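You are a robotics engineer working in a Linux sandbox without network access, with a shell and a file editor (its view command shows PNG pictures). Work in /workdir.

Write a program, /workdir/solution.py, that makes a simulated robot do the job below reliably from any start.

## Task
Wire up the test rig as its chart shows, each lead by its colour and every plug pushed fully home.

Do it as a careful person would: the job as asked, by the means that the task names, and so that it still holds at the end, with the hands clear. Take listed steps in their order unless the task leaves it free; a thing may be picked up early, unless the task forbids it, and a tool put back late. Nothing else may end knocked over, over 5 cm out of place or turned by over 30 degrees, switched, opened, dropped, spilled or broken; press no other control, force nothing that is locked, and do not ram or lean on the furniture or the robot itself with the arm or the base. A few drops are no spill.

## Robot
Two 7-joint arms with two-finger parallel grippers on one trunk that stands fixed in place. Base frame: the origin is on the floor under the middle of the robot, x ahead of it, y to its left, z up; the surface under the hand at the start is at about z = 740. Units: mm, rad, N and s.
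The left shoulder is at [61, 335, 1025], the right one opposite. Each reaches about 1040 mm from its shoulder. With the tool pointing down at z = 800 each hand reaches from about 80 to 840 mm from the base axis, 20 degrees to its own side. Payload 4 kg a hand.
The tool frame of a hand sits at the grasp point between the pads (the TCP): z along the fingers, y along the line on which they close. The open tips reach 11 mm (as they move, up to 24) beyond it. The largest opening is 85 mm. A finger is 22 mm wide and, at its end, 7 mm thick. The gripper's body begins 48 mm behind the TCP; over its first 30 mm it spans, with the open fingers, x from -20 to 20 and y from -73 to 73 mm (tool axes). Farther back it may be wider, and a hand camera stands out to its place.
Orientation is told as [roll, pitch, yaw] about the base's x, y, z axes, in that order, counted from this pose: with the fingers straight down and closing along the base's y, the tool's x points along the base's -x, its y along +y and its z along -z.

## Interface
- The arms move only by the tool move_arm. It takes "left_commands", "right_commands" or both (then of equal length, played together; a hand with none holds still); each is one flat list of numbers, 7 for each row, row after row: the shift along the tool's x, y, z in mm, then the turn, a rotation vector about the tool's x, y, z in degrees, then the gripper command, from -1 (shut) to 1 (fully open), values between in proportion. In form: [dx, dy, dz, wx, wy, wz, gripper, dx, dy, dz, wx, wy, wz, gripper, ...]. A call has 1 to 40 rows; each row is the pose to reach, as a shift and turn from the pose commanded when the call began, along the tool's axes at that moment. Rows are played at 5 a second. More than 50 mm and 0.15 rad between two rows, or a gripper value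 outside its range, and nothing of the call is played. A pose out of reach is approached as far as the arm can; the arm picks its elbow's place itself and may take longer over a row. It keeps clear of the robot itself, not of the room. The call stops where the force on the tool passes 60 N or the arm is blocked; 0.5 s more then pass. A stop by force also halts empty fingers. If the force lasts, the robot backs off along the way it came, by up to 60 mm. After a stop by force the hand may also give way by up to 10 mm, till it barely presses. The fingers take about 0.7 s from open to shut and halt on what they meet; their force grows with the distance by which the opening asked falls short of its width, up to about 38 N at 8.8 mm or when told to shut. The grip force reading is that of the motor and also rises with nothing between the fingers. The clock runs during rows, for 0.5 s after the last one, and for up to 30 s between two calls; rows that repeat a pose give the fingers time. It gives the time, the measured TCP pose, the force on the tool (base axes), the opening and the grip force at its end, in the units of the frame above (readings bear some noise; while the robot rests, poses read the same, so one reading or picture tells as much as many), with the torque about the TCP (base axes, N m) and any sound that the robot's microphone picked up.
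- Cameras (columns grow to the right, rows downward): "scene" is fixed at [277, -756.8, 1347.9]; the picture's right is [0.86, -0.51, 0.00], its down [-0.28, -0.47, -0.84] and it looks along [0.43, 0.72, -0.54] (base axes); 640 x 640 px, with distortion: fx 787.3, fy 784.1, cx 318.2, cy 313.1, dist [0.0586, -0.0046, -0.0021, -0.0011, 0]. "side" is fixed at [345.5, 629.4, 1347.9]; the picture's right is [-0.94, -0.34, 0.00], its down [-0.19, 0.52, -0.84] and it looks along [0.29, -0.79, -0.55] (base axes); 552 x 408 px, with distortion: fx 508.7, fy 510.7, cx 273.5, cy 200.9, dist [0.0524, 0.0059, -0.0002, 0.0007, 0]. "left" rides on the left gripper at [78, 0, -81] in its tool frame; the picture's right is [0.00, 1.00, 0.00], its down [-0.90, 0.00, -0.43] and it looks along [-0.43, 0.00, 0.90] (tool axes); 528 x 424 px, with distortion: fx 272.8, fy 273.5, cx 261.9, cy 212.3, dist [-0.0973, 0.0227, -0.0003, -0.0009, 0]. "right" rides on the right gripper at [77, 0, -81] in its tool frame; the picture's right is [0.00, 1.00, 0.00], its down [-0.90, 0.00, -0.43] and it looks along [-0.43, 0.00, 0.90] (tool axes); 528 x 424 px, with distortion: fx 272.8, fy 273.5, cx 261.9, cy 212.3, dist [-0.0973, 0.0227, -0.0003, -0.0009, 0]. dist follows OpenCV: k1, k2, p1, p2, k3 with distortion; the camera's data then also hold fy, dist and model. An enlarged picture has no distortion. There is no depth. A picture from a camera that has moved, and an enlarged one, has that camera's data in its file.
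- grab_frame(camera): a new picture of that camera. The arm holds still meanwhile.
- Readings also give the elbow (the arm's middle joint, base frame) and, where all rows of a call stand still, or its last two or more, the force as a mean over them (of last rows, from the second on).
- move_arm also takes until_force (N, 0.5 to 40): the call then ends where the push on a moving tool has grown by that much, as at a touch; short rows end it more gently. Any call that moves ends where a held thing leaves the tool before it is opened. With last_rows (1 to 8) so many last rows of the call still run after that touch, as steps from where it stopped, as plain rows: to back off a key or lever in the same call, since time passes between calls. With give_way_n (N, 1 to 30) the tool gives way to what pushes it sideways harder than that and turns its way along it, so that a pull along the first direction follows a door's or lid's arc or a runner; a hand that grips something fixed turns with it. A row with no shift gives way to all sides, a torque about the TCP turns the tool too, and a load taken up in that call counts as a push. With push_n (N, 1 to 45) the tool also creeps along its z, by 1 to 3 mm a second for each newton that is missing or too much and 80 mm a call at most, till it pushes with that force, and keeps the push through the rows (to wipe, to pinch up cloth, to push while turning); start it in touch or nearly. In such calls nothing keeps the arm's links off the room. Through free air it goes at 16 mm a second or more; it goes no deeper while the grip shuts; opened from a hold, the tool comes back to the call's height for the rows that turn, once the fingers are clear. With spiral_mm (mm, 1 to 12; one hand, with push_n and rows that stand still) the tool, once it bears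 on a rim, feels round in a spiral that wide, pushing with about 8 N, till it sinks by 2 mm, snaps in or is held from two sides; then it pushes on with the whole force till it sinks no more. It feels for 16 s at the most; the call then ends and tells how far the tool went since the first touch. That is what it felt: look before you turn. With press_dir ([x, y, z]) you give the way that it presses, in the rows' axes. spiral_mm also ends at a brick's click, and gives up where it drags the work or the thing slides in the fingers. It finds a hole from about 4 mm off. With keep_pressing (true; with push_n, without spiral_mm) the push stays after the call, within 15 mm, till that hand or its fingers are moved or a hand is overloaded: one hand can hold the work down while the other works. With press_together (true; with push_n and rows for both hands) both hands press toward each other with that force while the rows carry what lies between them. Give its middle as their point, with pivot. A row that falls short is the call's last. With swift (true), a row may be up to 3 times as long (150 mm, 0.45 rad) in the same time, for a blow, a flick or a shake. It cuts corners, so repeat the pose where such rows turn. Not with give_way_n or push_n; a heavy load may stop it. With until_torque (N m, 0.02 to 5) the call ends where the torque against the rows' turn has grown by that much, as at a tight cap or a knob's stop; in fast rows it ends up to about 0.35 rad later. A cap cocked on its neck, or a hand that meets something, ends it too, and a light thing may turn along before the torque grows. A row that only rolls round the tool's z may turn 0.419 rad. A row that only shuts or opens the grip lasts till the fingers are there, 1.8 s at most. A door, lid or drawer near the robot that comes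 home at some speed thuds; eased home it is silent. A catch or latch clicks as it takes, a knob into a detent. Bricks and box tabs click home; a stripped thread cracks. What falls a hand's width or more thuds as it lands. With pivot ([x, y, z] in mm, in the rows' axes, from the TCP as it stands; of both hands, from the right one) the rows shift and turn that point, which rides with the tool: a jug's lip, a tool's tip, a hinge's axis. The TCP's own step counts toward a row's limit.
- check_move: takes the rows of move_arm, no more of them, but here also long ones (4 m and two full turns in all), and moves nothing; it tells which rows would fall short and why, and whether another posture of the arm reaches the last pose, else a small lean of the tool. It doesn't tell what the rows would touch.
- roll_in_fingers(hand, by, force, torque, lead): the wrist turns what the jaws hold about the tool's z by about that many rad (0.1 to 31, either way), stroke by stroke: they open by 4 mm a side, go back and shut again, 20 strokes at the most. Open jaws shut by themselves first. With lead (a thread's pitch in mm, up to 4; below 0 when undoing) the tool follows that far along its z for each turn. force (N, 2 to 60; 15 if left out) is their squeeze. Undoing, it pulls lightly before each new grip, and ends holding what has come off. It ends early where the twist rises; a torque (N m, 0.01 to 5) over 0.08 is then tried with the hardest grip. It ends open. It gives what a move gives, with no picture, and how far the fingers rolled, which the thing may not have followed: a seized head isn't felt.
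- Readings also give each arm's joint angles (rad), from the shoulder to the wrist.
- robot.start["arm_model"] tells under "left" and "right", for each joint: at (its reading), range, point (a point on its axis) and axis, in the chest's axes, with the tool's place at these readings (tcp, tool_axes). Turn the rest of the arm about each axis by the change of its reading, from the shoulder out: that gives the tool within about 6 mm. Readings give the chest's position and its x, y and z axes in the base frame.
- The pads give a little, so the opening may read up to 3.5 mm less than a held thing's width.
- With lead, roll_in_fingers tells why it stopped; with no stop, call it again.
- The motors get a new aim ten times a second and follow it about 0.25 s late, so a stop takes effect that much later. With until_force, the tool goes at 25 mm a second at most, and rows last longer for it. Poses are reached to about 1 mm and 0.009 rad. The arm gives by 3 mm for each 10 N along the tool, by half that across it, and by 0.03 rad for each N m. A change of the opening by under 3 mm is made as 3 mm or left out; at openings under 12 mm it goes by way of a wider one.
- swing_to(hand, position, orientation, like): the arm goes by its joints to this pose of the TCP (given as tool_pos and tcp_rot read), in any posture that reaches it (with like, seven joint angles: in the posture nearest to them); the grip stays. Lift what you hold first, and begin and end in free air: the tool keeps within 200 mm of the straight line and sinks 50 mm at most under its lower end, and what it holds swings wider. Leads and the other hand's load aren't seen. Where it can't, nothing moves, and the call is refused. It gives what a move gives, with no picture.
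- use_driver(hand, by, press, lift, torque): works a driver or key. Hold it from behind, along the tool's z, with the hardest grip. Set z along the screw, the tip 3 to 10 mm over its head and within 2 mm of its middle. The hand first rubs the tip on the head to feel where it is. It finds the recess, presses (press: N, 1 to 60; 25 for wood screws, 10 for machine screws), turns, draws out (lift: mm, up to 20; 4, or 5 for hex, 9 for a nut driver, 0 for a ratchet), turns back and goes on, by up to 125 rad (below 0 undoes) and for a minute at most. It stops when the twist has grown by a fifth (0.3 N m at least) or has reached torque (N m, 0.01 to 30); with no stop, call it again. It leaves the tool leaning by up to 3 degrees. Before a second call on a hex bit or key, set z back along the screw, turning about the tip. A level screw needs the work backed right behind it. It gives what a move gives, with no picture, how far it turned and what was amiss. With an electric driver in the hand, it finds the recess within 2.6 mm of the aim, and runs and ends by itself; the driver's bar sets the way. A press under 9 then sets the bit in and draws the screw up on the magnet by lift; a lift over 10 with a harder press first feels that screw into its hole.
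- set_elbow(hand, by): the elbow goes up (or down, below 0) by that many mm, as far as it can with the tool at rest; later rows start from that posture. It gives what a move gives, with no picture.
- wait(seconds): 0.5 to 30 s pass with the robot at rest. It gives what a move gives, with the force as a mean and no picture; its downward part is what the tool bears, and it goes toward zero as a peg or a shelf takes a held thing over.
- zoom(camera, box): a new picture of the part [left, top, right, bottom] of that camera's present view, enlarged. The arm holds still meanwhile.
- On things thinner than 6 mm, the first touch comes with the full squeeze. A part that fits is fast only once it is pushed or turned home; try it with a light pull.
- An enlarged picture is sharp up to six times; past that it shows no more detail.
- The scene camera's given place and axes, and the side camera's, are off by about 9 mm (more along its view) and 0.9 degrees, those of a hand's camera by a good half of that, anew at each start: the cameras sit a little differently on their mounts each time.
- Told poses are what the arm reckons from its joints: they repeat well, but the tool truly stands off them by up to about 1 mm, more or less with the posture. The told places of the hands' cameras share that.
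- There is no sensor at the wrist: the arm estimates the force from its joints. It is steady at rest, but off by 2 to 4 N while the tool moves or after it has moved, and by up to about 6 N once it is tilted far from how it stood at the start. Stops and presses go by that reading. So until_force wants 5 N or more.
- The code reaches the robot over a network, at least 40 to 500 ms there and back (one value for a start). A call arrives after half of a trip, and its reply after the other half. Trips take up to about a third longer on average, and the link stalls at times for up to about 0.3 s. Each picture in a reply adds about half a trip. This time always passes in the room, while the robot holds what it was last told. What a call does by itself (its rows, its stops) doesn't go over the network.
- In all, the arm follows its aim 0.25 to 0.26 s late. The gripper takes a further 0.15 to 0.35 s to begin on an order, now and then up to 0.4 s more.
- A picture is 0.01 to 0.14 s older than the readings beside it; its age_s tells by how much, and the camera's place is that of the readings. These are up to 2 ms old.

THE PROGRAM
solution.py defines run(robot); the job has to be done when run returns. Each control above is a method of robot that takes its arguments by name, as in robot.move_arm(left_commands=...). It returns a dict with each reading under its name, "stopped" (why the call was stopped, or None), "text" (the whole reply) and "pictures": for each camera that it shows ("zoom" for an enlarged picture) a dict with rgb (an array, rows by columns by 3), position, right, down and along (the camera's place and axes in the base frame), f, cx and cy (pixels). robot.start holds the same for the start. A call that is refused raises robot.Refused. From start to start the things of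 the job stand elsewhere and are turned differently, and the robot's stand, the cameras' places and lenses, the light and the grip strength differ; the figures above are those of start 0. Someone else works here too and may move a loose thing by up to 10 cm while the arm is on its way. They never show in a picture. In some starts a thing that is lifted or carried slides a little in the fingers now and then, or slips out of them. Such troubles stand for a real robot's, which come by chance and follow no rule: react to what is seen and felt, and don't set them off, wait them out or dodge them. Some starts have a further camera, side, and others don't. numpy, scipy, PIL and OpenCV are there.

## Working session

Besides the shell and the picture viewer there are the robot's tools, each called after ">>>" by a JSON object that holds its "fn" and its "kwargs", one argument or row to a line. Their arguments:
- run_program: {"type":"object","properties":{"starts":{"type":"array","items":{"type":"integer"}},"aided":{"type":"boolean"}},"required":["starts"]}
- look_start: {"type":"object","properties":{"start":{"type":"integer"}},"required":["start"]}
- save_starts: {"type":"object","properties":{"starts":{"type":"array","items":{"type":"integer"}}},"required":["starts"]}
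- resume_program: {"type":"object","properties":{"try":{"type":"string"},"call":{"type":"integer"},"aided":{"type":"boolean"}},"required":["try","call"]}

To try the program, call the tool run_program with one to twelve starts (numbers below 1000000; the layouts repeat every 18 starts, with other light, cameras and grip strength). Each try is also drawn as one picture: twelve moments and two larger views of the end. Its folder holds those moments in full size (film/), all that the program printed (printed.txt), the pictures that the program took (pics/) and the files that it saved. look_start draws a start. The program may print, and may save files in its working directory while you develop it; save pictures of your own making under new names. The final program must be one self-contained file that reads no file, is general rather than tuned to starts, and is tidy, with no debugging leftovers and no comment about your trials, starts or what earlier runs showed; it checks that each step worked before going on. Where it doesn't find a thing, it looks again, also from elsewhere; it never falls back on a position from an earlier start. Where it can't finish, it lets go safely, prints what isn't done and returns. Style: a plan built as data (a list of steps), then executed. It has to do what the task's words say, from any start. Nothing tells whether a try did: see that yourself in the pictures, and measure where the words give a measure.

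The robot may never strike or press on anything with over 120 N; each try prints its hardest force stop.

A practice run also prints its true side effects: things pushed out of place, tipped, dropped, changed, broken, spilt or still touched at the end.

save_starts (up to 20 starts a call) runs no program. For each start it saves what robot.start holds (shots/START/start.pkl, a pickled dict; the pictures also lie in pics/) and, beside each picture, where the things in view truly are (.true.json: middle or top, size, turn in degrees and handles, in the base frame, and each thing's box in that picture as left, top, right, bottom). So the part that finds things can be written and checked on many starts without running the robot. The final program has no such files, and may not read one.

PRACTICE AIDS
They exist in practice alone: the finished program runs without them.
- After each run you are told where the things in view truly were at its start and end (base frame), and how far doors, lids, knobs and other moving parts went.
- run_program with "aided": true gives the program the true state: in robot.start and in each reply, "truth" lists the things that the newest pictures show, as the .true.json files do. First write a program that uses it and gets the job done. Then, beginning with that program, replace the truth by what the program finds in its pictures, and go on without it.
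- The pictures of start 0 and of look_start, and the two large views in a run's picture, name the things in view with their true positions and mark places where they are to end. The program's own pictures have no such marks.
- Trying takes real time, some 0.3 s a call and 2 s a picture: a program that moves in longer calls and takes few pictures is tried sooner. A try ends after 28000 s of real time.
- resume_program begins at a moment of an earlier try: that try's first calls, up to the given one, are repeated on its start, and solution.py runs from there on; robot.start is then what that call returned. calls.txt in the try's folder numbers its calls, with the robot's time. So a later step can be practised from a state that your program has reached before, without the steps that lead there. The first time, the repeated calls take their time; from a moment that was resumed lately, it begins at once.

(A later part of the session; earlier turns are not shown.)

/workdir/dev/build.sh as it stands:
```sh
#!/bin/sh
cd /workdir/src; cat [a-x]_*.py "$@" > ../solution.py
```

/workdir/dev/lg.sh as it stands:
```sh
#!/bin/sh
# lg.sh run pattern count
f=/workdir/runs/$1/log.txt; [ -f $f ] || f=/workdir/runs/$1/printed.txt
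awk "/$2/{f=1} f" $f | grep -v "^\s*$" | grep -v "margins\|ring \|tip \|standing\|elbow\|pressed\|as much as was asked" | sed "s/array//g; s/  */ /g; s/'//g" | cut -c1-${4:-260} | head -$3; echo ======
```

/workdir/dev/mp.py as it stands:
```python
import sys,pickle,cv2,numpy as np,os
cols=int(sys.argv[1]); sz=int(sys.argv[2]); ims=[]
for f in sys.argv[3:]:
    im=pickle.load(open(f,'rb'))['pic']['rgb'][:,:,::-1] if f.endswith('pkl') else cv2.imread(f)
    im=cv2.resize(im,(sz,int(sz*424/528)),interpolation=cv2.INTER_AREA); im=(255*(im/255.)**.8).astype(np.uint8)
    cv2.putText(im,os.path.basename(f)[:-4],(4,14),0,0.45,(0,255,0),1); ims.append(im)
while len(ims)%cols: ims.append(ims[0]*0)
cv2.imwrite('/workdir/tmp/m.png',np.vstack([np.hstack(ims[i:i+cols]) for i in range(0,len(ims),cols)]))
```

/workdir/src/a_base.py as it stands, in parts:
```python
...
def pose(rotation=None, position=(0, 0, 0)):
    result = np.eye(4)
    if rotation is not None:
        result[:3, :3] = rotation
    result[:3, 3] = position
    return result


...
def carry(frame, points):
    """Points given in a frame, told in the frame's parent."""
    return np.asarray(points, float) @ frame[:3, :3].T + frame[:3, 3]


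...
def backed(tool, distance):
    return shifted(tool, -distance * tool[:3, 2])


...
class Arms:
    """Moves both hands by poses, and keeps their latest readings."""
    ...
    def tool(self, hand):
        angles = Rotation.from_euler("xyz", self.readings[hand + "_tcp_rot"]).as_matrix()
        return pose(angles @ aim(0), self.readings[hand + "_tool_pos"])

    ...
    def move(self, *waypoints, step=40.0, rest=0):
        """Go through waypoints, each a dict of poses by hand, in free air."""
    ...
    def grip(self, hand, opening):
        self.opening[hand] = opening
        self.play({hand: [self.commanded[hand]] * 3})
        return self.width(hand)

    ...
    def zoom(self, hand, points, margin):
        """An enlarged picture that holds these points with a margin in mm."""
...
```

>>> {"fn": "run_program", "kwargs": {
  "starts": [6,8,9,0,1,3,5,7],
  "aided": true
}}

```text
start 6: the program ran to its end; ended at 646 s after 483 calls; force stops 0; side effects: none; picture: runs/022_start6/film.png
truly, at the start (base frame, mm): blue lead middle [769.0, -263.0, 743.0]; blue plug middle [757.0, -186.0, 745.0], turned -6.0 degrees; blue plug middle [799.0, -191.0, 745.0], turned -6.0 degrees; yellow lead middle [628.0, -254.0, 743.0]; yellow plug middle [640.0, -177.0, 745.0], turned -24.0 degrees; yellow plug middle [679.0, -194.0, 745.0], turned -24.0 degrees; orange lead middle [564.0, -244.0, 743.0]; orange plug middle [559.0, -166.0, 745.0], turned -12.0 degrees; orange plug middle [601.0, -174.0, 745.0], turned -12.0 degrees; green lead middle [696.0, 313.0, 742.0]; green plug middle [691.0, 239.0, 743.0], turned 13.0 degrees; green plug middle [732.0, 248.0, 743.0], turned 13.0 degrees; purple lead middle [527.0, 261.0, 742.0];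 purple plug middle [514.0, 188.0, 743.0], turned 6.0 degrees; purple plug middle [556.0, 193.0, 743.0], turned 6.0 degrees
truly, at the end (base frame, mm): blue lead middle [696.0, -32.0, 881.0]; blue plug middle [693.0, -84.0, 823.0], turned 74.0 degrees; blue plug middle [693.0, 5.0, 794.0], turned 61.0 degrees; yellow lead middle [665.0, -32.0, 880.0]; yellow plug middle [665.0, -84.0, 824.0], turned 9.0 degrees; yellow plug middle [665.0, 5.0, 794.0], turned 56.0 degrees; orange lead middle [637.0, -31.0, 880.0]; orange plug middle [637.0, -84.0, 824.0], turned -6.0 degrees; orange plug middle [637.0, 5.0, 793.0], turned 59.0 degrees; green lead middle [699.0, 154.0, 820.0]; green plug middle [705.0, 172.0, 808.0], turned -90.0 degrees; green plug middle [630.0, 156.0, 778.0], turned 91.0 degrees; purple lead middle [649.0, 106.0, 851.0]; purple plug middle [643.0, 59.0, 794.0], turned 89.0 degrees; purple plug middle [630.0, 126.0, 778.0], turned 90.0 degrees; rear wing middle [650.0, 555.0, 751.0], turned 0.0 degrees
done: all leads are plugged in as the chart shows
SETBACKS
  4
  78s measureplugs: FAULT blue right
  268s takesecond: FAULT orange left
  354s pickup: FAULT purple left
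  549s pluginR: FAULT green right
HOME [2, 2, 2, 2, 2] lag [0.8 1.3 2.6]

start 8: the program ran to its end; ended at 733 s after 613 calls; force stops 0; side effects: none; picture: runs/022_start8/film.png
truly, at the start (base frame, mm): blue lead middle [774.0, -252.0, 743.0]; blue plug middle [776.0, -174.0, 745.0], turned -17.0 degrees; blue plug middle [816.0, -187.0, 745.0], turned -17.0 degrees; yellow lead middle [585.0, -266.0, 743.0]; yellow plug middle [567.0, -190.0, 745.0], turned -2.0 degrees; yellow plug middle [609.0, -191.0, 745.0], turned -2.0 degrees; orange lead middle [432.0, -184.0, 743.0]; orange plug middle [430.0, -106.0, 745.0], turned -14.0 degrees; orange plug middle [471.0, -116.0, 745.0], turned -14.0 degrees; green lead middle [653.0, 336.0, 742.0]; green plug middle [632.0, 265.0, 743.0], turned 0.0 degrees; green plug middle [674.0, 265.0, 743.0], turned 0.0 degrees; purple lead middle [464.0, 288.0, 742.0]; purple plug middle [429.0, 222.0, 743.0], turned -12.0 degrees; purple plug middle [470.0, 214.0, 743.0], turned -12.0 degrees
truly, at the end (base frame, mm): blue lead middle [629.0, -36.0, 876.0]; blue plug middle [643.0, 5.0, 794.0], turned 25.0 degrees; blue plug middle [643.0, -84.0, 823.0], turned -19.0 degrees; yellow lead middle [616.0, -31.0, 880.0]; yellow plug middle [615.0, -84.0, 824.0], turned 15.0 degrees; yellow plug middle [615.0, 5.0, 794.0], turned 55.0 degrees; orange lead middle [590.0, -32.0, 881.0]; orange plug middle [587.0, -84.0, 824.0], turned 75.0 degrees; orange plug middle [587.0, 5.0, 793.0], turned 55.0 degrees; green lead middle [625.0, 130.0, 837.0]; green plug middle [580.0, 156.0, 778.0], turned 91.0 degrees; green plug middle [655.0, 172.0, 808.0], turned 90.0 degrees; purple lead middle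 [618.0, 106.0, 839.0]; purple plug middle [580.0, 126.0, 778.0], turned -89.0 degrees; purple plug middle [593.0, 59.0, 794.0], turned -90.0 degrees; motor heatsink middle [510.0, 550.0, 749.0], turned -90.0 degrees
done: all leads are plugged in as the chart shows
SETBACKS
  8
  48s takefirst: FAULT blue right
  286s measureplugs: FAULT orange right
  374s measureplugs: FAULT purple left
  477s takesecond: FAULT green right
  507s pickup: the fingers met something over the green cord
  552s takefirst: no green plug hangs in sight
  603s takefirst: the left hand fell short of its aim
  608s takefirst: the hands would touch
HOME [2, 2, 2, 2, 2] lag [ 0.8  1.4 28.6]

start 9: the program ran to its end; ended at 1023 s after 795 calls; force stops 0; side effects: none; picture: runs/022_start9/film.png
truly, at the start (base frame, mm): blue lead middle [718.0, -366.0, 743.0]; blue plug middle [726.0, -288.0, 745.0], turned -21.0 degrees; blue plug middle [765.0, -303.0, 745.0], turned -21.0 degrees; yellow lead middle [630.0, -346.0, 743.0]; yellow plug middle [629.0, -268.0, 745.0], turned -15.0 degrees; yellow plug middle [670.0, -279.0, 745.0], turned -15.0 degrees; orange lead middle [502.0, -293.0, 743.0]; orange plug middle [497.0, -214.0, 745.0], turned -12.0 degrees; orange plug middle [539.0, -223.0, 745.0], turned -12.0 degrees; green lead middle [737.0, 298.0, 742.0]; green plug middle [735.0, 224.0, 743.0], turned 15.0 degrees; green plug middle [775.0, 234.0, 743.0], turned 15.0 degrees; purple lead middle [513.0, 203.0, 742.0]; purple plug middle [530.0, 131.0, 743.0], turned 29.0 degrees; purple plug middle [567.0, 151.0, 743.0], turned 29.0 degrees
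truly, at the end (base frame, mm): blue lead middle [691.0, -80.0, 879.0]; blue plug middle [693.0, -134.0, 824.0], turned 16.0 degrees; blue plug middle [693.0, -45.0, 793.0], turned 55.0 degrees; yellow lead middle [668.0, -82.0, 880.0]; yellow plug middle [665.0, -134.0, 824.0], turned 129.0 degrees; yellow plug middle [665.0, -45.0, 793.0], turned -161.0 degrees; orange lead middle [639.0, -82.0, 880.0]; orange plug middle [637.0, -134.0, 823.0], turned 9.0 degrees; orange plug middle [637.0, -45.0, 793.0], turned 56.0 degrees; green lead middle [682.0, 89.0, 846.0]; green plug middle [705.0, 122.0, 808.0], turned -90.0 degrees; green plug middle [630.0, 106.0, 778.0], turned -89.0 degrees; purple lead middle [542.0, -17.0, 751.0]; purple plug middle [553.0, 21.0, 747.0], turned -41.0 degrees; purple plug middle [490.0, -13.0, 746.0], turned 149.0 degrees; motor heatsink middle [560.0, 500.0, 749.0], turned -90.0 degrees
not done: purple lead at receiver CH2, purple lead at controller RX
SETBACKS
  16
  157s takesecond: FAULT yellow left
  177s pickup: the purple lead is in the way of the yellow one
  471s measureplugs: the purple plug sits badly in the left hand
  507s takesecond: the fingers did not get the purple plug
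  527s takesecond: the fingers did not get the purple plug
  536s takesecond: the purple plug hangs where it can't be taken
  618s pickup: the purple lead is not in sight
  631s pickup: the hands would touch
HOME [2, 2, 2, 0, 2] lag [0.8 1.3 2.9]

start 0: the program ran to its end; ended at 682 s after 558 calls; force stops 0; side effects: none; picture: runs/022_start0/film.png
truly, at the start (base frame, mm): blue lead middle [808.0, -359.0, 743.0]; blue plug middle [824.0, -283.0, 745.0], turned -27.0 degrees; blue plug middle [862.0, -302.0, 745.0], turned -27.0 degrees; yellow lead middle [668.0, -389.0, 743.0]; yellow plug middle [677.0, -311.0, 745.0], turned -22.0 degrees; yellow plug middle [716.0, -326.0, 745.0], turned -22.0 degrees; orange lead middle [471.0, -233.0, 743.0]; orange plug middle [481.0, -156.0, 745.0], turned -23.0 degrees; orange plug middle [519.0, -172.0, 745.0], turned -23.0 degrees; green lead middle [711.0, 235.0, 742.0]; green plug middle [672.0, 171.0, 743.0], turned -14.0 degrees; green plug middle [713.0, 161.0, 743.0], turned -14.0 degrees; purple lead middle [468.0, 144.0, 742.0]; purple plug middle [488.0, 73.0, 743.0], turned 32.0 degrees; purple plug middle [523.0, 95.0, 743.0], turned 32.0 degrees
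truly, at the end (base frame, mm): blue lead middle [693.0, -130.0, 879.0]; blue plug middle [693.0, -95.0, 794.0], turned -149.0 degrees; blue plug middle [693.0, -184.0, 824.0], turned 165.0 degrees; yellow lead middle [665.0, -131.0, 880.0]; yellow plug middle [665.0, -184.0, 824.0], turned 6.0 degrees; yellow plug middle [665.0, -95.0, 793.0], turned 60.0 degrees; orange lead middle [641.0, -132.0, 881.0]; orange plug middle [637.0, -184.0, 823.0], turned 70.0 degrees; orange plug middle [637.0, -95.0, 793.0], turned 53.0 degrees; green lead middle [683.0, 54.0, 827.0]; green plug middle [705.0, 72.0, 808.0], turned -90.0 degrees; green plug middle [630.0, 56.0, 778.0], turned 90.0 degrees; purple lead middle [668.0, 5.0, 839.0]; purple plug middle [630.0, 27.0, 778.0], turned -89.0 degrees; purple plug middle [643.0, -41.0, 794.0], turned -91.0 degrees; motor heatsink middle [560.0, 450.0, 749.0], turned -90.0 degrees
done: all leads are plugged in as the chart shows
SETBACKS
  5
  49s takefirst: FAULT blue right
  285s measureplugs: FAULT orange right
  366s takefirst: no purple plug hangs in sight
  447s measureplugs: FAULT purple left
  550s takesecond: FAULT green right
HOME [2, 2, 2, 2, 2] lag [0.7 1.3 2.8]

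start 1: the program ran to its end; ended at 537 s after 481 calls; force stops 0; side effects: none; picture: runs/022_start1/film.png
truly, at the start (base frame, mm): blue lead middle [829.0, -321.0, 743.0]; blue plug middle [787.0, -255.0, 745.0], turned 17.0 degrees; blue plug middle [827.0, -243.0, 745.0], turned 17.0 degrees; yellow lead middle [716.0, -294.0, 743.0]; yellow plug middle [689.0, -220.0, 745.0], turned 5.0 degrees; yellow plug middle [731.0, -217.0, 745.0], turned 5.0 degrees; orange lead middle [598.0, -225.0, 743.0]; orange plug middle [572.0, -151.0, 745.0], turned 4.0 degrees; orange plug middle [614.0, -148.0, 745.0], turned 4.0 degrees; green lead middle [720.0, 282.0, 742.0]; green plug middle [723.0, 208.0, 743.0], turned 20.0 degrees; green plug middle [763.0, 222.0, 743.0], turned 20.0 degrees; purple lead middle [526.0, 162.0, 742.0]; purple plug middle [535.0, 89.0, 743.0], turned 23.0 degrees; purple plug middle [574.0, 105.0, 743.0], turned 23.0 degrees
truly, at the end (base frame, mm): blue lead middle [745.0, -81.0, 880.0]; blue plug middle [743.0, -134.0, 824.0], turned 18.0 degrees; blue plug middle [743.0, -45.0, 794.0], turned 57.0 degrees; yellow lead middle [715.0, -81.0, 880.0]; yellow plug middle [715.0, -134.0, 824.0], turned -6.0 degrees; yellow plug middle [715.0, -45.0, 793.0], turned 60.0 degrees; orange lead middle [688.0, -81.0, 880.0]; orange plug middle [687.0, -134.0, 824.0], turned 8.0 degrees; orange plug middle [687.0, -45.0, 794.0], turned 58.0 degrees; green lead middle [738.0, 87.0, 837.0]; green plug middle [755.0, 122.0, 808.0], turned -89.0 degrees; green plug middle [680.0, 106.0, 778.0], turned -90.0 degrees; purple lead middle [724.0, 48.0, 811.0]; purple plug middle [680.0, 76.0, 778.0], turned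 -90.0 degrees; purple plug middle [693.0, 10.0, 794.0], turned 90.0 degrees; motor heatsink middle [610.0, 500.0, 749.0], turned -90.0 degrees
done: all leads are plugged in as the chart shows
SETBACKS
  3
  142s takesecond: FAULT yellow left
  337s pluginR: FAULT purple right
  462s pluginR: FAULT green left
HOME [2, 2, 2, 2, 2] lag [0.8 1.3 3.8]

start 3: the program ran to its end; ended at 606 s after 505 calls; force stops 0; side effects: none; picture: runs/022_start3/film.png
truly, at the start (base frame, mm): blue lead middle [786.0, -311.0, 743.0]; blue plug middle [809.0, -237.0, 745.0], turned -33.0 degrees; blue plug middle [844.0, -259.0, 745.0], turned -33.0 degrees; yellow lead middle [690.0, -301.0, 743.0]; yellow plug middle [662.0, -228.0, 745.0], turned 5.0 degrees; yellow plug middle [704.0, -224.0, 745.0], turned 5.0 degrees; orange lead middle [567.0, -316.0, 743.0]; orange plug middle [541.0, -242.0, 745.0], turned 3.0 degrees; orange plug middle [583.0, -239.0, 745.0], turned 3.0 degrees; green lead middle [688.0, 295.0, 742.0]; green plug middle [694.0, 222.0, 743.0], turned 22.0 degrees; green plug middle [733.0, 237.0, 743.0], turned 22.0 degrees; purple lead middle [564.0, 303.0, 742.0]; purple plug middle [548.0, 231.0, 743.0], turned 4.0 degrees; purple plug middle [590.0, 234.0, 743.0], turned 4.0 degrees
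truly, at the end (base frame, mm): blue lead middle [693.0, -82.0, 880.0]; blue plug middle [693.0, -134.0, 823.0], turned 18.0 degrees; blue plug middle [693.0, -45.0, 793.0], turned 59.0 degrees; yellow lead middle [666.0, -82.0, 881.0]; yellow plug middle [665.0, -134.0, 823.0], turned 72.0 degrees; yellow plug middle [665.0, -45.0, 794.0], turned 59.0 degrees; orange lead middle [639.0, -82.0, 880.0]; orange plug middle [637.0, -134.0, 823.0], turned 9.0 degrees; orange plug middle [637.0, -45.0, 794.0], turned 59.0 degrees; green lead middle [677.0, 89.0, 849.0]; green plug middle [705.0, 122.0, 808.0], turned -91.0 degrees; green plug middle [630.0, 106.0, 778.0], turned -90.0 degrees; purple lead middle [626.0, 39.0, 854.0]; purple plug middle [643.0, 9.0, 794.0], turned 89.0 degrees; purple plug middle [630.0, 76.0, 778.0], turned 91.0 degrees; motor heatsink middle [560.0, 500.0, 749.0], turned -90.0 degrees
done: all leads are plugged in as the chart shows
SETBACKS
  3
  162s measureplugs: FAULT yellow right
  339s takesecond: FAULT purple right
  479s pickup: FAULT green left
HOME [2, 2, 2, 2, 2] lag [0.8 1.3 3.1]

start 5: the program ran to its end; ended at 729 s after 564 calls; force stops 0; side effects: none; picture: runs/022_start5/film.png
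truly, at the start (base frame, mm): blue lead middle [850.0, -382.0, 743.0]; blue plug middle [794.0, -328.0, 745.0], turned 31.0 degrees; blue plug middle [830.0, -306.0, 745.0], turned 31.0 degrees; yellow lead middle [506.0, -247.0, 743.0]; yellow plug middle [531.0, -173.0, 745.0], turned -34.0 degrees; yellow plug middle [566.0, -196.0, 745.0], turned -33.0 degrees; orange lead middle [439.0, -256.0, 743.0]; orange plug middle [435.0, -178.0, 745.0], turned -13.0 degrees; orange plug middle [476.0, -187.0, 745.0], turned -13.0 degrees; green lead middle [655.0, 231.0, 743.0]; green plug middle [674.0, 166.0, 743.0], turned 37.0 degrees; green plug middle [704.0, 172.0, 743.0], turned 28.0 degrees; purple lead middle [613.0, 205.0, 743.0]; purple plug middle [591.0, 135.0, 743.0], turned -1.0 degrees; purple plug middle [630.0, 133.0, 744.0], turned -4.0 degrees
truly, at the end (base frame, mm): blue lead middle [693.0, -131.0, 880.0]; blue plug middle [693.0, -184.0, 824.0], turned 7.0 degrees; blue plug middle [693.0, -95.0, 793.0], turned 56.0 degrees; yellow lead middle [665.0, -129.0, 879.0]; yellow plug middle [665.0, -95.0, 793.0], turned -151.0 degrees; yellow plug middle [665.0, -184.0, 823.0], turned 167.0 degrees; orange lead middle [639.0, -132.0, 880.0]; orange plug middle [637.0, -184.0, 824.0], turned 9.0 degrees; orange plug middle [637.0, -95.0, 793.0], turned 55.0 degrees; green lead middle [694.0, 70.0, 811.0]; green plug middle [630.0, 57.0, 778.0], turned 90.0 degrees; green plug middle [705.0, 73.0, 808.0], turned -89.0 degrees; purple lead middle [663.0, 5.0, 815.0]; purple plug middle [630.0, 26.0, 778.0], turned -89.0 degrees; purple plug middle [643.0, -41.0, 794.0], turned 90.0 degrees; motor heatsink middle [560.0, 450.0, 749.0], turned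 -90.0 degrees
done: all leads are plugged in as the chart shows
SETBACKS
  4
  138s takefirst: FAULT yellow right
  363s pickup: stopped in row 6 (left hand): the held thing left the tool; the comman
  449s measureplugs: FAULT purple right
  594s measureplugs: FAULT green left
HOME [2, 2, 2, 2, 2] lag [0.8 1.4 2.8]

start 7: the program ran to its end; ended at 637 s after 573 calls; force stops 0; side effects: none; picture: runs/022_start7/film.png
truly, at the start (base frame, mm): blue lead middle [752.0, -362.0, 743.0]; blue plug middle [753.0, -284.0, 745.0], turned -16.0 degrees; blue plug middle [793.0, -295.0, 745.0], turned -16.0 degrees; yellow lead middle [492.0, -306.0, 743.0]; yellow plug middle [471.0, -231.0, 745.0], turned 0.0 degrees; yellow plug middle [513.0, -231.0, 745.0], turned 1.0 degrees; orange lead middle [492.0, -378.0, 745.0]; orange plug middle [452.0, -310.0, 745.0], turned 16.0 degrees; orange plug middle [494.0, -300.0, 745.0], turned 13.0 degrees; green lead middle [639.0, 254.0, 742.0]; green plug middle [635.0, 180.0, 743.0], turned 14.0 degrees; green plug middle [675.0, 190.0, 743.0], turned 14.0 degrees; purple lead middle [410.0, 143.0, 742.0]; purple plug middle [429.0, 71.0, 743.0], turned 31.0 degrees; purple plug middle [465.0, 93.0, 743.0], turned 31.0 degrees
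truly, at the end (base frame, mm): blue lead middle [645.0, -131.0, 880.0]; blue plug middle [643.0, -184.0, 824.0], turned 19.0 degrees; blue plug middle [643.0, -95.0, 794.0], turned 62.0 degrees; yellow lead middle [620.0, -132.0, 881.0]; yellow plug middle [615.0, -184.0, 824.0], turned 86.0 degrees; yellow plug middle [615.0, -95.0, 794.0], turned 50.0 degrees; orange lead middle [585.0, -130.0, 880.0]; orange plug middle [587.0, -95.0, 794.0], turned -126.0 degrees; orange plug middle [587.0, -184.0, 824.0], turned 164.0 degrees; green lead middle [631.0, 39.0, 845.0]; green plug middle [655.0, 73.0, 808.0], turned -89.0 degrees; green plug middle [580.0, 56.0, 778.0], turned -90.0 degrees; purple lead middle [595.0, 17.0, 841.0]; purple plug middle [593.0, -41.0, 794.0], turned 90.0 degrees; purple plug middle [580.0, 26.0, 778.0], turned 91.0 degrees; motor heatsink middle [510.0, 450.0, 749.0], turned -90.0 degrees
done: all leads are plugged in as the chart shows
SETBACKS
  6
  98s pickup: the orange lead is in the way of the yellow one
  188s pluginR: FAULT yellow right
  237s pickup: the orange lead is no longer where it was
  357s takefirst: FAULT purple left
  545s pluginL: FAULT green left
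  611s pluginL: the green plug does not stay over servo IN
HOME [2, 2, 2, 2, 2] lag [0.8 1.4 2.4]
```

```bash
cd /workdir; grep -n "setback\|^\[" runs/022_start9/log.txt | sed -n 8,22p | cut -c1-110; dev/lg.sh 022_start9 "pick_up purple" 200 220 | awk '/pick_up purple/{n++} n>=2' | head -90
```

```text
49:[94 s c76 p25] plug_in blue ['left'] w 10.5 16.7
59:[117 s c99 p27] pick_up yellow [] w 16.7 16.7
65:[136 s c109 p29] take_first yellow [] w 24.1 3.7
73:[150 s c118 p31] take_second yellow [] w 10.5 26.5
74:setback: FAULT yellow left
75:[157 s c121 p31] take_stock  [] w 3.1 26.5
77:[157 s c121 p31] lay_down yellow [] w 3.1 26.5
81:[175 s c129 p32] pick_up yellow [] w 25.8 26.5
83:setback: the purple lead is in the way of the yellow one
84:[177 s c131 p33] take_stock  [] w 22.8 23.5
86:[177 s c131 p33] pick_up purple [] w 22.8 23.5
93:[198 s c142 p35] lay_down purple [] w 0.7 23.5
96:[214 s c150 p36] pick_up yellow [] w 25.5 23.5
102:[237 s c164 p40] take_first yellow [] w 3.1 23.5
110:[251 s c173 p42] take_second yellow [] w 26.5 10.5
[405 s c303 p69] pick_up purple [] w 16.7 16.7
 line 270 z [742. 742. 742. 742. 742. 742. 742. 742. 742.] grips [(7, r, -5, 9), (8, l, -5, 9), (12, r, -5, 9)]
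 cord shift [ 3.5 -1.5 0. ] at [472.2 -20. 742. ]
 grip right 0 -> 1.7 corner [474.6 -7.9 740.2]
[427 s c315 p71] take_first purple [] w 24.1 1.7
 p72 plugs [(([-5.2, 2.1, 8.4]), tilt, ([19.1, 5.9, 53.4]), yaw -1, err, ([2.3, 1.3, 1.5])), (([ -2.4, -34. , 7.8]), tilt, ([25.3, -1.6, 51.1]), yaw 1, err, ([2.9, 1.2, 0.7]))] true 
 choice tool z [ 42.1 -48.7 -76.5] yaw -45
 p73 plugs [(([-2.2, 0. , 0.9]), tilt, ([18.4, 6.1, 53.6]), yaw 0, err, ([0. , 1.3, 2.4]))] true 
 choice tool z [ 45.2 -46.7 -76. ] yaw -42
 grip left 0 -> 10.9 corner [ 552.1 5.2 1025.3]
 grip right 26.0 -> 25.5 corner [ 543.2 -9.4 1134.2]
[442 s c324 p73] take_second purple [] w 10.9 25.5
 p74 plugs [(([-9.1, 1.6, 16. ]), tilt, ([ 2.3, -27.8, 49.7]), yaw -61, err, ([2.1, 0.7, 0.8]))] true 
 choice FACE 55 tool z [ 63.5 12.7 -76.2] yaw 7
 p75 plugs [(([ 2. , 7.5, -8. ]), tilt, ([ 18.8, -10.5, 52.8]), yaw 1, err, ([1.7, 0.6, 1.1]))] true 
 choice tool z [ 59.9 17.6 -78.1] yaw 8
 p76 plugs [(([ 0. , 0.4, -0.5]), tilt, ([18.7, -9.7, 53. ]), yaw 5, err, ([1.5, 0.1, 0.6]))] true 
 choice tool z [ 60.1 20.3 -77.3] yaw 11
 grip right 0 -> 11.2 corner [559.4 7.5 915.5]
[462 s c334 p76] measure_plugs purple [] w 10.9 11.2
 DETOUR
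 held left corner [-1.4 -1.2 5.6] lean 71.6 agree [67/83, 43/73] err [1.4 1.1 2.3]
 grip left 26.0 -> 25.8 corner [ 553.9 55.2 1000.9]
setback: the purple plug sits badly in the left hand
[471 s c339 p78] take_stock [] w 25.8 11.2
[471 s c339 p78] take_second purple [] w 25.8 11.2
 p79 plugs [(([-8.1, -9.9, 56.4]), tilt, ([-3.1, 55.9, 10.9]), yaw 4, err, ([1.3, 1.6, 2.4]))] true 
 choice tool z [ 60.4 -66.5 -43.9] yaw 3
 p80 plugs [(([ 1.5, 0.3, -3.9]), tilt, ([ 9.4, 54.7, 12.8]), yaw -2, err, ([0.7, 1.1, 1.7]))] true 
 choice tool z [ 48.2 -55.4 -67.9] yaw 25
 p81 plugs [(([ 8.3, -4.5, 1.5]), tilt, ([21.1, 51.6, 12. ]), yaw -19, err, ([1.5, 1.8, 1.1]))] true 
 choice tool z [ 27.5 -82.2 -49.9] yaw -15
 p82 plugs [(([-1.7, -4.3, -4.6]), tilt, ([-10.4, 54.9, 11.5]), yaw 12, err, ([-2.3, 1.4, 2.5]))] true 
 choice tool z [ 45.2 -78.5 -42.3] yaw -12
 p83 plugs [(([-2.2, -1.7, 0.5]), tilt, ([-4.6, 56. , 9.6]), yaw 5, err, ([-1.1, 1.8, 1.8]))] true 
 choice tool z [ 53.9 -75.6 -37. ] yaw -10
 p84 plugs [(([-1. , 3.4, 1.2]), tilt, ([ 7.4, 55.7, 9.5]), yaw -7, err, ([1.1, 0.8, 1. ]))] true 
 choice tool z [ 45.7 -81.5 -35.7] yaw -18
 p85 plugs [(([ 0.5, 4.1, -0.6]), tilt, ([ 2.3, 56. , 10.6]), yaw -1, err, ([0.9, 1.4, 1.5]))] true 
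 choice tool z [ 44.8 -82. -35.6] yaw -21
 p86 plugs [(([-1. , 1.2, -0.3]), tilt, ([ 1.9, 55.9, 11.2]), yaw -1, err, ([0.7, 0.8, 1.3]))] true 
 choice tool z [ 45.1 -81.3 -36.7] yaw -20
 grip left 0 -> 0.0 corner [562.3 -4. 954.4]
 grip left 26.0 -> 25.8 corner [562.3 -4. 954.4]
setback: the fingers did not get the purple plug
[507 s c362 p86] take_stock [] w 25.8 11.2
[507 s c362 p86] take_second purple [] w 25.8 11.2
 p87 plugs [(([ -3.3, -16.2, 40.9]), tilt, ([44.1, 34.7, 10.1]), yaw -51, err, ([3.8, 1.6, 1.9]))] true 
 choice tool z [-23.5 -89.9 -37. ] yaw -61
 p88 plugs [(([-2.4, -3. , -0.5]), tilt, ([-3.6, 55.8, 11.3]), yaw 4, err, ([-2.3, 2.3, 1.5]))] true 
 choice tool z [-14.6 -91.7 -37. ] yaw -58
 p89 plugs [(([ 2.9, -1.5, -0.6]), tilt, ([ 3.9, 55.7, 11.3]), yaw -3, err, ([1. , 0.9, 0.9]))] true 
 choice tool z [-18.3 -91.8 -35.3] yaw -63
 grip left 0 -> 0.0 corner [560.8 -14.5 945.7]
 grip left 26.0 -> 25.8 corner [560.8 -14.5 945.7]
setback: the fingers did not get the purple plug
[527 s c373 p89] take_stock [] w 25.8 11.2
[527 s c373 p89] take_second purple [] w 25.8 11.2
 p90 plugs [] true [([-26.6, -15.5, 176.5]), ([-12. , -22.5, 27.5])]
 p91 plugs [(([ 53.6, -35.9, 12.3]), tilt, ([-33.9, 2.8, 45.8]), yaw -76, err, ([ 64.2, -12.6, -16.3]))] true 
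setback: the purple plug hangs where it cant be taken
[536 s c378 p91] take_stock [] w 25.8 11.2
[536 s c378 p91] lay_down purple [] w 25.8 11.2
 grip right 26.0 -> 25.8 corner [475. -68.6 760.4]
[560 s c386 p92] pick_up purple [] w 25.8 25.8
setback: the purple lead is not in sight
[618 s c431 p116] take_stock [] w 22.8 22.8
[618 s c431 p116] pick_up purple [] w 22.8 22.8
 line 172 z [760. 759. 778. 784. 784. 774.] grips [(24, r, -89, 0), (26, l, 91, 0), (26, r, -82, 6)]
 MOVE the hands would touch _fmove 1865 [(left, ([ 4.6, -58.8, -34.5]), 645, ([-0.3, 0.9, -1.4, 2.2, 1.6, 0.9, 1.1])), (right, ([-0.3, 0.4, -0.4]), 434, ([-0.8, 0.9, -1.9, 1.9, 1.2, 1.4, 2.2]))]
setback: the hands would touch
[631 s c441 p121] take_stock [] w 22.8 22.8
[631 s c441 p121] pick_up purple [] w 22.8 22.8
 line 165 z [766. 777. 784. 783. 775. 768.] grips [(21, r, -84, 2), (22, r, -64, 14), (22, r, -75, 8)]
 MOVE the hands would touch _fmove 1865 [(left, ([ 5.2, -58.3, -34.5]), 643, ([-0.3, 0.8, -1.4, 2.2, 1.6, 0.9, 1.1])), (right, ([ 0.2, 0. , -0.1]), 434, ([-0.8, 0.9, -1.9, 1.9, 1.1, 1.4, 2.2]))]
setback: the hands would touch
[644 s c451 p126] take_stock [] w 22.8 22.8
[644 s c451 p126] pick_up purple [] w 22.8 22.8
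 line 172 z [760. 759. 779. 784. 784. 774.] grips [(24, l, 88, 0), (26, r, -92, 0), (27, r, -63, 18)]
 cord shift [-1.5 0. 0. ] at [467. 1. 778.9]
 MOVE the hands would touch _fmove 1865 [(left, ([ -2.9, -0.2, -40.9]), 624, ([ 0.6, 1.1, -0.7, 1.1, 0.9, 1.7, 0.4]))]
setback: the hands would touch
[663 s c463 p132] take_stock [] w 22.8 22.8
 grip left 26.0 -> 25.8 corner [460.2 2.9 835.5]
[670 s c466 p132] pick_up purple [] w 25.8 22.8
 line 172 z [760. 759. 778. 784. 784. 774.] grips [(24, r, -89, 0), (26, l, 91, 0), (26, r, -82, 6)]
 cord shift [ 2.5 -7. 0. ] at [469.5 14.9 774.3]
 grip left 0 -> 1.7 corner [466.3 11.5 773. ]
[700 s c485 p138] take_first purple [] w 1.7 22.8
 p139 plugs [] true [([ 0.7, 40.3, 45.5]), ([ 11.3, -14.1, 78.5])]
```

```bash
cd /workdir; sed -n '/^\[700 s/,$p' runs/022_start9/log.txt | grep -v "margins\|elbow\|ring\|tip\|as much as\|^$" | sed "s/array//g; s/  */ /g; s/'//g" | cut -c1-200 | sed -n '1,/green/p' | head -50; python3 dev/mp.py 4 400 runs/022_start9/07[2379]* runs/022_start9/08[6]* runs/022_start9/093* runs/022_start9/11[89]* runs/022_start9/13[89]* runs/022_start9/14[12]*
```

```text
[700 s c485 p138] take_first purple [] w 1.7 22.8
 p139 plugs [] true [([ 0.7, 40.3, 45.5]), ([ 11.3, -14.1, 78.5])]
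 p140 plugs [(([ 59.7, -12.7, 79.8]), tilt, ([-44.1, -8.5, 35.1]), yaw 58, err, ([44.2, 0.7, -0.8]))] true 
 choice FACE -19 tool z [ 47.7 82.4 -30.5] yaw 65
 p141 plugs [] true [([ 56.2, 51.6, -35.3]), ([31.3, 31. , -1.3])]
 p142 plugs [(([33.3, 57.4, 50.8]), tilt, ([-53.5, 17.5, 8.8]), yaw 72, err, ([7.6, 1.9, 0.7]))] true 
 choice tool z [23.3 96.8 -9.7] yaw 91
 p143 plugs [(([-0.7, 6. , 1. ]), tilt, ([-4.8, 56. , 9.7]), yaw 3, err, ([ 2.6, -0.8, 1.7]))] true 
 choice tool z [ 11. 98.4 -13.9] yaw 105
 p144 plugs [(([-0.2, -0. , -0.2]), tilt, ([ 0.3, 56.1, 10.3]), yaw 0, err, ([ 2.2, -1.1, 1.6]))] true 
 choice tool z [ 7.8 98.7 -14.4] yaw 136
 grip right 0 -> 10.9 corner [ 527.4 57.3 1062.6]
 grip left 26.0 -> 25.5 corner [ 538.6 32.7 1148.2]
[737 s c504 p144] take_second purple [] w 25.5 10.9
 p145 plugs [(([ -1.6, -25.1, 16.1]), tilt, ([ 0.9, -55.3, 13.7]), yaw 1, err, ([2.5, 1.1, 1.4]))] true 
 choice tool z [ 87.7 31.7 -36.1] yaw -15
 p146 plugs [(([-1.2, 0.2, 0.9]), tilt, ([ 2. , -55.5, 12.8]), yaw 2, err, ([1.1, 1.4, 2.2]))] true 
 choice tool z [ 88.8 31.9 -33.2] yaw -12
 grip left 0 -> 0.0 corner [555.7 -28.1 922.5]
 grip left 26.0 -> 25.8 corner [555.7 -28.1 922.5]
setback: the fingers did not get the purple plug
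[758 s c513 p146] take_stock [] w 25.8 11.2
[758 s c513 p146] take_second purple [] w 25.8 11.2
 p147 plugs [(([-12.7, -27.8, 13.9]), tilt, ([-28.3, -47.6, 13.5]), yaw -30, err, ([-0.9, 2.4, 3.2]))] true 
 choice tool z [ 91.1 -19.2 -36.5] yaw -47
 p148 plugs [(([-0.3, -1.5, 0.5]), tilt, ([ 3.4, -55.5, 12.6]), yaw 4, err, ([0.3, 1.7, 2.7]))] true 
 choice tool z [ 94.5 -15. -29.1] yaw -36
 p149 plugs [(([-0.5, 0.1, 0.1]), tilt, ([ 2.6, -55.6, 12.2]), yaw 3, err, ([-0.2, 1.7, 2.7]))] true 
 choice tool z [ 94.8 -14.6 -28.4] yaw -36
 grip left 0 -> 0.0 corner [541.9 -26.7 920.5]
 grip left 26.0 -> 25.8 corner [541.9 -26.7 920.5]
setback: the fingers did not get the purple plug
[780 s c525 p149] take_stock [] w 25.8 11.2
[780 s c525 p149] take_second purple [] w 25.8 11.2
 p150 plugs [(([-30.5, -21.1, 10.4]), tilt, ([-46.3, -29.1, 16.3]), yaw -55, err, ([0.1, 1.5, 1.9]))] true 
 choice FACE 19 tool z [ 91.6 -18.1 -35.9] yaw -41
 p151 plugs [(([-3.8, -1.2, 1.1]), tilt, ([ -3.1, -54.5, 16.5]), yaw -1, err, ([-2.1, 0.2, 3.1]))] true 
 choice FACE 25 tool z [ 94.2 1.4 -33.6] yaw -27
 p152 plugs [(([ 1.3, 0.9, -1.3]), tilt, ([ 4.8, -54.4, 16.2]), yaw 6, err, ([0.3, 1.4, 2.8]))] true 
 choice tool z [ 94.4 3.4 -32.7] yaw -25
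 grip left 0 -> 0.0 corner [527.3 -13. 916.1]
 grip left 26.0 -> 25.8 corner [527.3 -13. 916.1]
setback: the fingers did not get the purple plug
[811 s c540 p152] take_stock [] w 25.8 10.9
[811 s c540 p152] lay_down purple [] w 25.8 10.9
 grip right 26.0 -> 25.8 corner [476.1 -70. 760.8]
[830 s c549 p153] pick_up purple [] w 25.8 25.8
 line 303 z [745. 745. 760. 759. 748. 745. 745. 763. 759. 770. 763.] grips [(0, r, -15, 0), (5, r, -15, 0), (6, r, -19, 6)]
 cord shift None at [488. -82.3 748. ]
setback: the purple lead is no longer where it was
```

View /workdir/tmp/m.png

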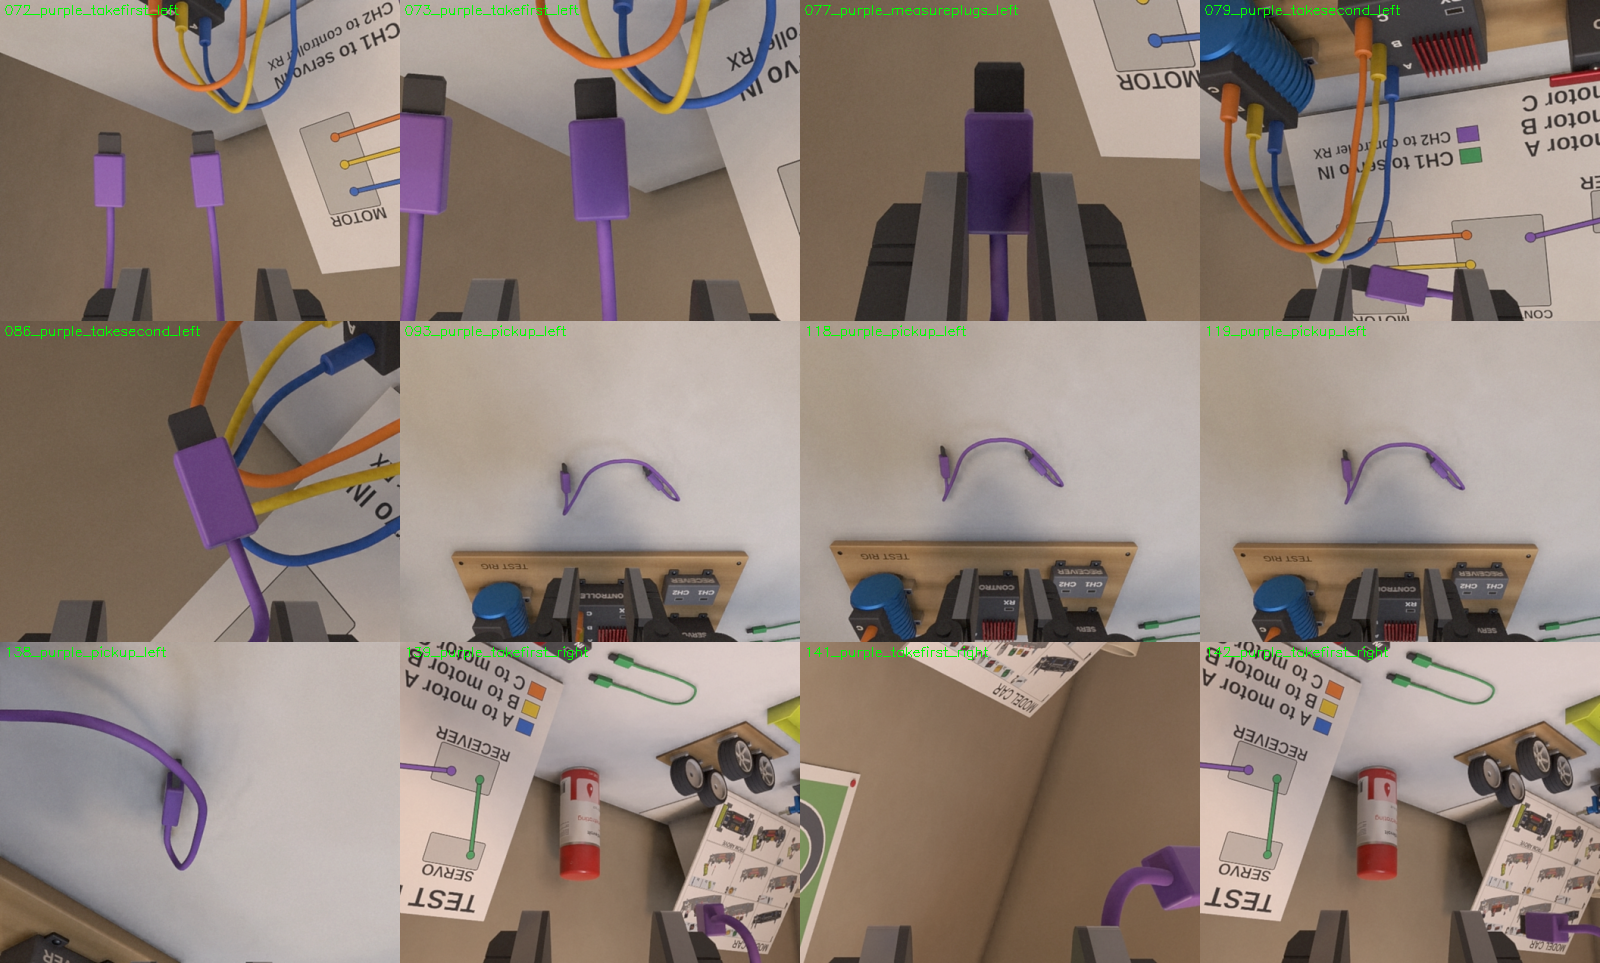

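```bash
cd /workdir; awk '$2>497 && $2<509' runs/022_start9/calls.txt | cut -c1-100; cat > src/z_pinch.py <<'E'
def run(robot):
    a = Arms(robot); h = 'left'; a.opening[h] = 26.0; a.opening['right'] = 0; T = a.tool(h); ims = []
    for d in (0, 10, 20, 30, 40):
        a.move({h: backed(T, -d)}, step=12, rest=2)
        ims.append(a.zoom(h, carry(a.tool(h), [8, 0, 30]), 45).rgb)
    for op in (18, 12, 0):
        print(a.grip(h, op)); ims.append(a.zoom(h, carry(a.tool(h), [8, 0, 30]), 45).rgb)
    cv2.imwrite('z.png', cv2.resize(np.vstack([np.hstack(ims[:4]), np.hstack(ims[4:])])[:, :, ::-1], (1600, 642), interpolation=cv2.INTER_AREA))
E
dev/build.sh z_pinch.py
```

```text
391 497.5 s move_arm
392 497.7 s zoom
393 498.4 s check_move
394 499.5 s move_arm
395 499.6 s zoom
396 500.3 s check_move
397 501.9 s move_arm
398 503.6 s move_arm
399 505.5 s move_arm
400 506.7 s move_arm
```

>>> {"fn": "resume_program", "kwargs": {
  "try": "022_start9",
  "call": 396
}}

```text
start 9: the program ran to its end; ended at 514 s after 16 calls; force stops 0; side effects: rig purple a is still touched; rig purple b is still touched; rig purple lead is still touched; picture: runs/023_start9/film.png
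truly, at the start (base frame, mm): blue lead middle [718.0, -366.0, 743.0]; blue plug middle [726.0, -288.0, 745.0], turned -21.0 degrees; blue plug middle [765.0, -303.0, 745.0], turned -21.0 degrees; yellow lead middle [630.0, -346.0, 743.0]; yellow plug middle [629.0, -268.0, 745.0], turned -15.0 degrees; yellow plug middle [670.0, -279.0, 745.0], turned -15.0 degrees; orange lead middle [502.0, -293.0, 743.0]; orange plug middle [497.0, -214.0, 745.0], turned -12.0 degrees; orange plug middle [539.0, -223.0, 745.0], turned -12.0 degrees; green lead middle [737.0, 298.0, 742.0]; green plug middle [735.0, 224.0, 743.0], turned 15.0 degrees; green plug middle [775.0, 234.0, 743.0], turned 15.0 degrees; purple lead middle [513.0, 203.0, 742.0]; purple plug middle [530.0, 131.0, 743.0], turned 29.0 degrees; purple plug middle [567.0, 151.0, 743.0], turned 29.0 degrees
truly, at the end (base frame, mm): blue lead middle [691.0, -80.0, 879.0]; blue plug middle [693.0, -134.0, 824.0], turned 16.0 degrees; blue plug middle [693.0, -45.0, 793.0], turned 55.0 degrees; yellow lead middle [668.0, -82.0, 880.0]; yellow plug middle [665.0, -134.0, 824.0], turned 129.0 degrees; yellow plug middle [665.0, -45.0, 793.0], turned -161.0 degrees; orange lead middle [639.0, -82.0, 880.0]; orange plug middle [637.0, -134.0, 823.0], turned 9.0 degrees; orange plug middle [637.0, -45.0, 793.0], turned 56.0 degrees; green lead middle [737.0, 298.0, 742.0]; green plug middle [735.0, 224.0, 743.0], turned 15.0 degrees; green plug middle [775.0, 234.0, 743.0], turned 15.0 degrees; purple lead middle [563.0, 5.0, 1037.0]; purple plug middle [554.0, -21.0, 1085.0], turned 91.0 degrees; purple plug middle [566.0, -14.0, 950.0], turned 60.0 degrees; wiring chart middle [914.0, 4.0, 873.0], turned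 -88.0 degrees
18.0
11.9
0.0
```

View /workdir/runs/023_start9/z.png

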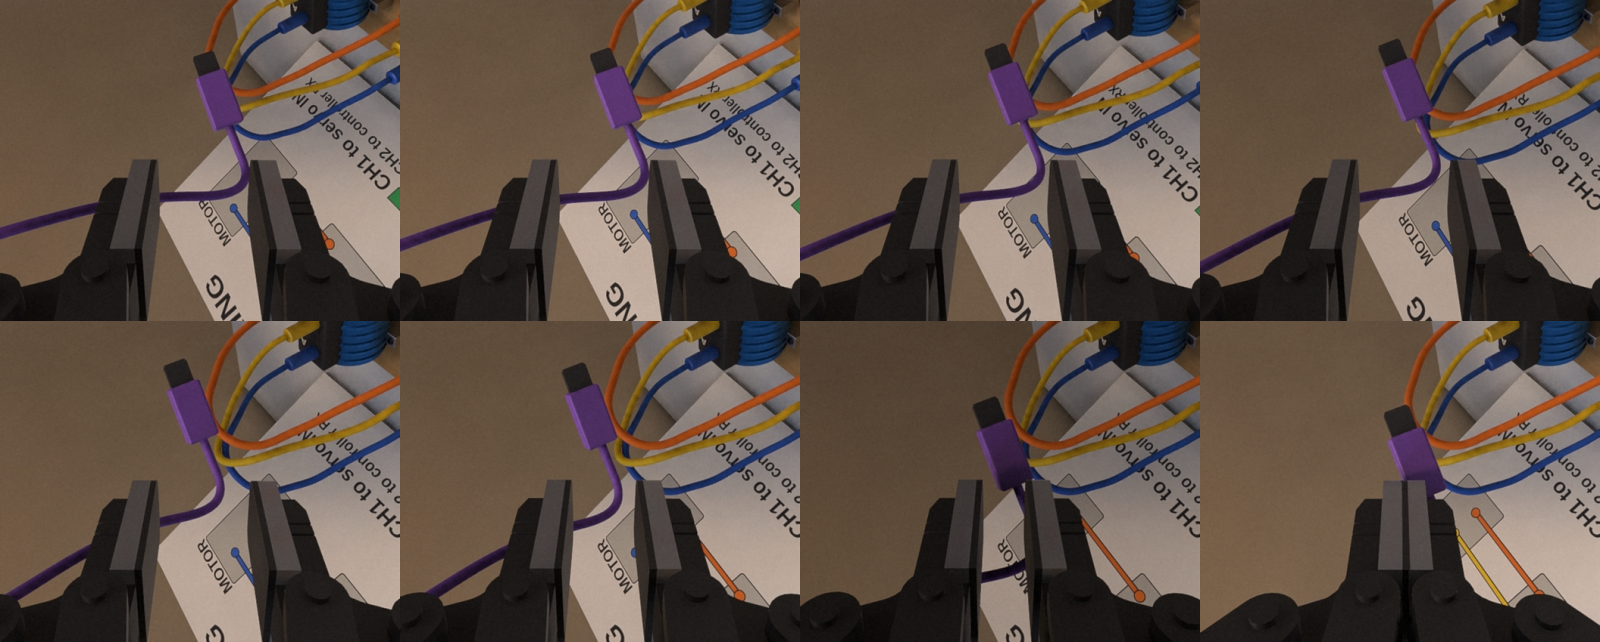

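```bash
cd /workdir; cat > src/z_pinch.py <<'E'
def run(robot):
    a = Arms(robot); h = 'left'; a.opening[h] = 26.0; a.opening['right'] = 0; T = a.tool(h); ims = []
    a.move({h: backed(T, 25)}, step=12, rest=6)
    for x, z in ((0, -25), (18, -20), (18, 20), (18, 48), (0, 40)):
        a.move({h: T @ pose(None, [x, 0, z])}, step=12, rest=2)
        ims.append(a.zoom(h, carry(a.tool(h), [8, 0, 30]), 45).rgb)
    for op in (18, 12, 0):
        print(a.grip(h, op)); ims.append(a.zoom(h, carry(a.tool(h), [8, 0, 30]), 45).rgb)
    cv2.imwrite('z.png', cv2.resize(np.vstack([np.hstack(ims[:4]), np.hstack(ims[4:])])[:, :, ::-1], (1600, 642), interpolation=cv2.INTER_AREA))
E
dev/build.sh z_pinch.py
```

```text
(no output)
```

>>> {"fn": "resume_program", "kwargs": {
  "try": "022_start9",
  "call": 396
}}

```text
start 9: the program ran to its end; ended at 517 s after 17 calls; force stops 0; side effects: rig purple a is still touched; rig purple b is still touched; rig purple lead is still touched; picture: runs/024_start9/film.png
truly, at the start (base frame, mm): blue lead middle [718.0, -366.0, 743.0]; blue plug middle [726.0, -288.0, 745.0], turned -21.0 degrees; blue plug middle [765.0, -303.0, 745.0], turned -21.0 degrees; yellow lead middle [630.0, -346.0, 743.0]; yellow plug middle [629.0, -268.0, 745.0], turned -15.0 degrees; yellow plug middle [670.0, -279.0, 745.0], turned -15.0 degrees; orange lead middle [502.0, -293.0, 743.0]; orange plug middle [497.0, -214.0, 745.0], turned -12.0 degrees; orange plug middle [539.0, -223.0, 745.0], turned -12.0 degrees; green lead middle [737.0, 298.0, 742.0]; green plug middle [735.0, 224.0, 743.0], turned 15.0 degrees; green plug middle [775.0, 234.0, 743.0], turned 15.0 degrees; purple lead middle [513.0, 203.0, 742.0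]; purple plug middle [530.0, 131.0, 743.0], turned 29.0 degrees; purple plug middle [567.0, 151.0, 743.0], turned 29.0 degrees
truly, at the end (base frame, mm): blue lead middle [691.0, -80.0, 879.0]; blue plug middle [693.0, -134.0, 824.0], turned 16.0 degrees; blue plug middle [693.0, -45.0, 793.0], turned 55.0 degrees; yellow lead middle [668.0, -82.0, 880.0]; yellow plug middle [665.0, -134.0, 824.0], turned 129.0 degrees; yellow plug middle [665.0, -45.0, 793.0], turned -161.0 degrees; orange lead middle [639.0, -82.0, 880.0]; orange plug middle [637.0, -134.0, 823.0], turned 9.0 degrees; orange plug middle [637.0, -45.0, 793.0], turned 56.0 degrees; green lead middle [737.0, 298.0, 742.0]; green plug middle [735.0, 224.0, 743.0], turned 15.0 degrees; green plug middle [775.0, 234.0, 743.0], turned 15.0 degrees; purple lead middle [560.0, 8.0, 1048.0]; purple plug middle [554.0, -21.0, 1085.0], turned 91.0 degrees; purple plug middle [565.0, -2.0, 960.0], turned 67.0 degrees; wiring chart middle [914.0, 4.0, 873.0], turned -88.0 degrees
18.0
11.2
10.9
```

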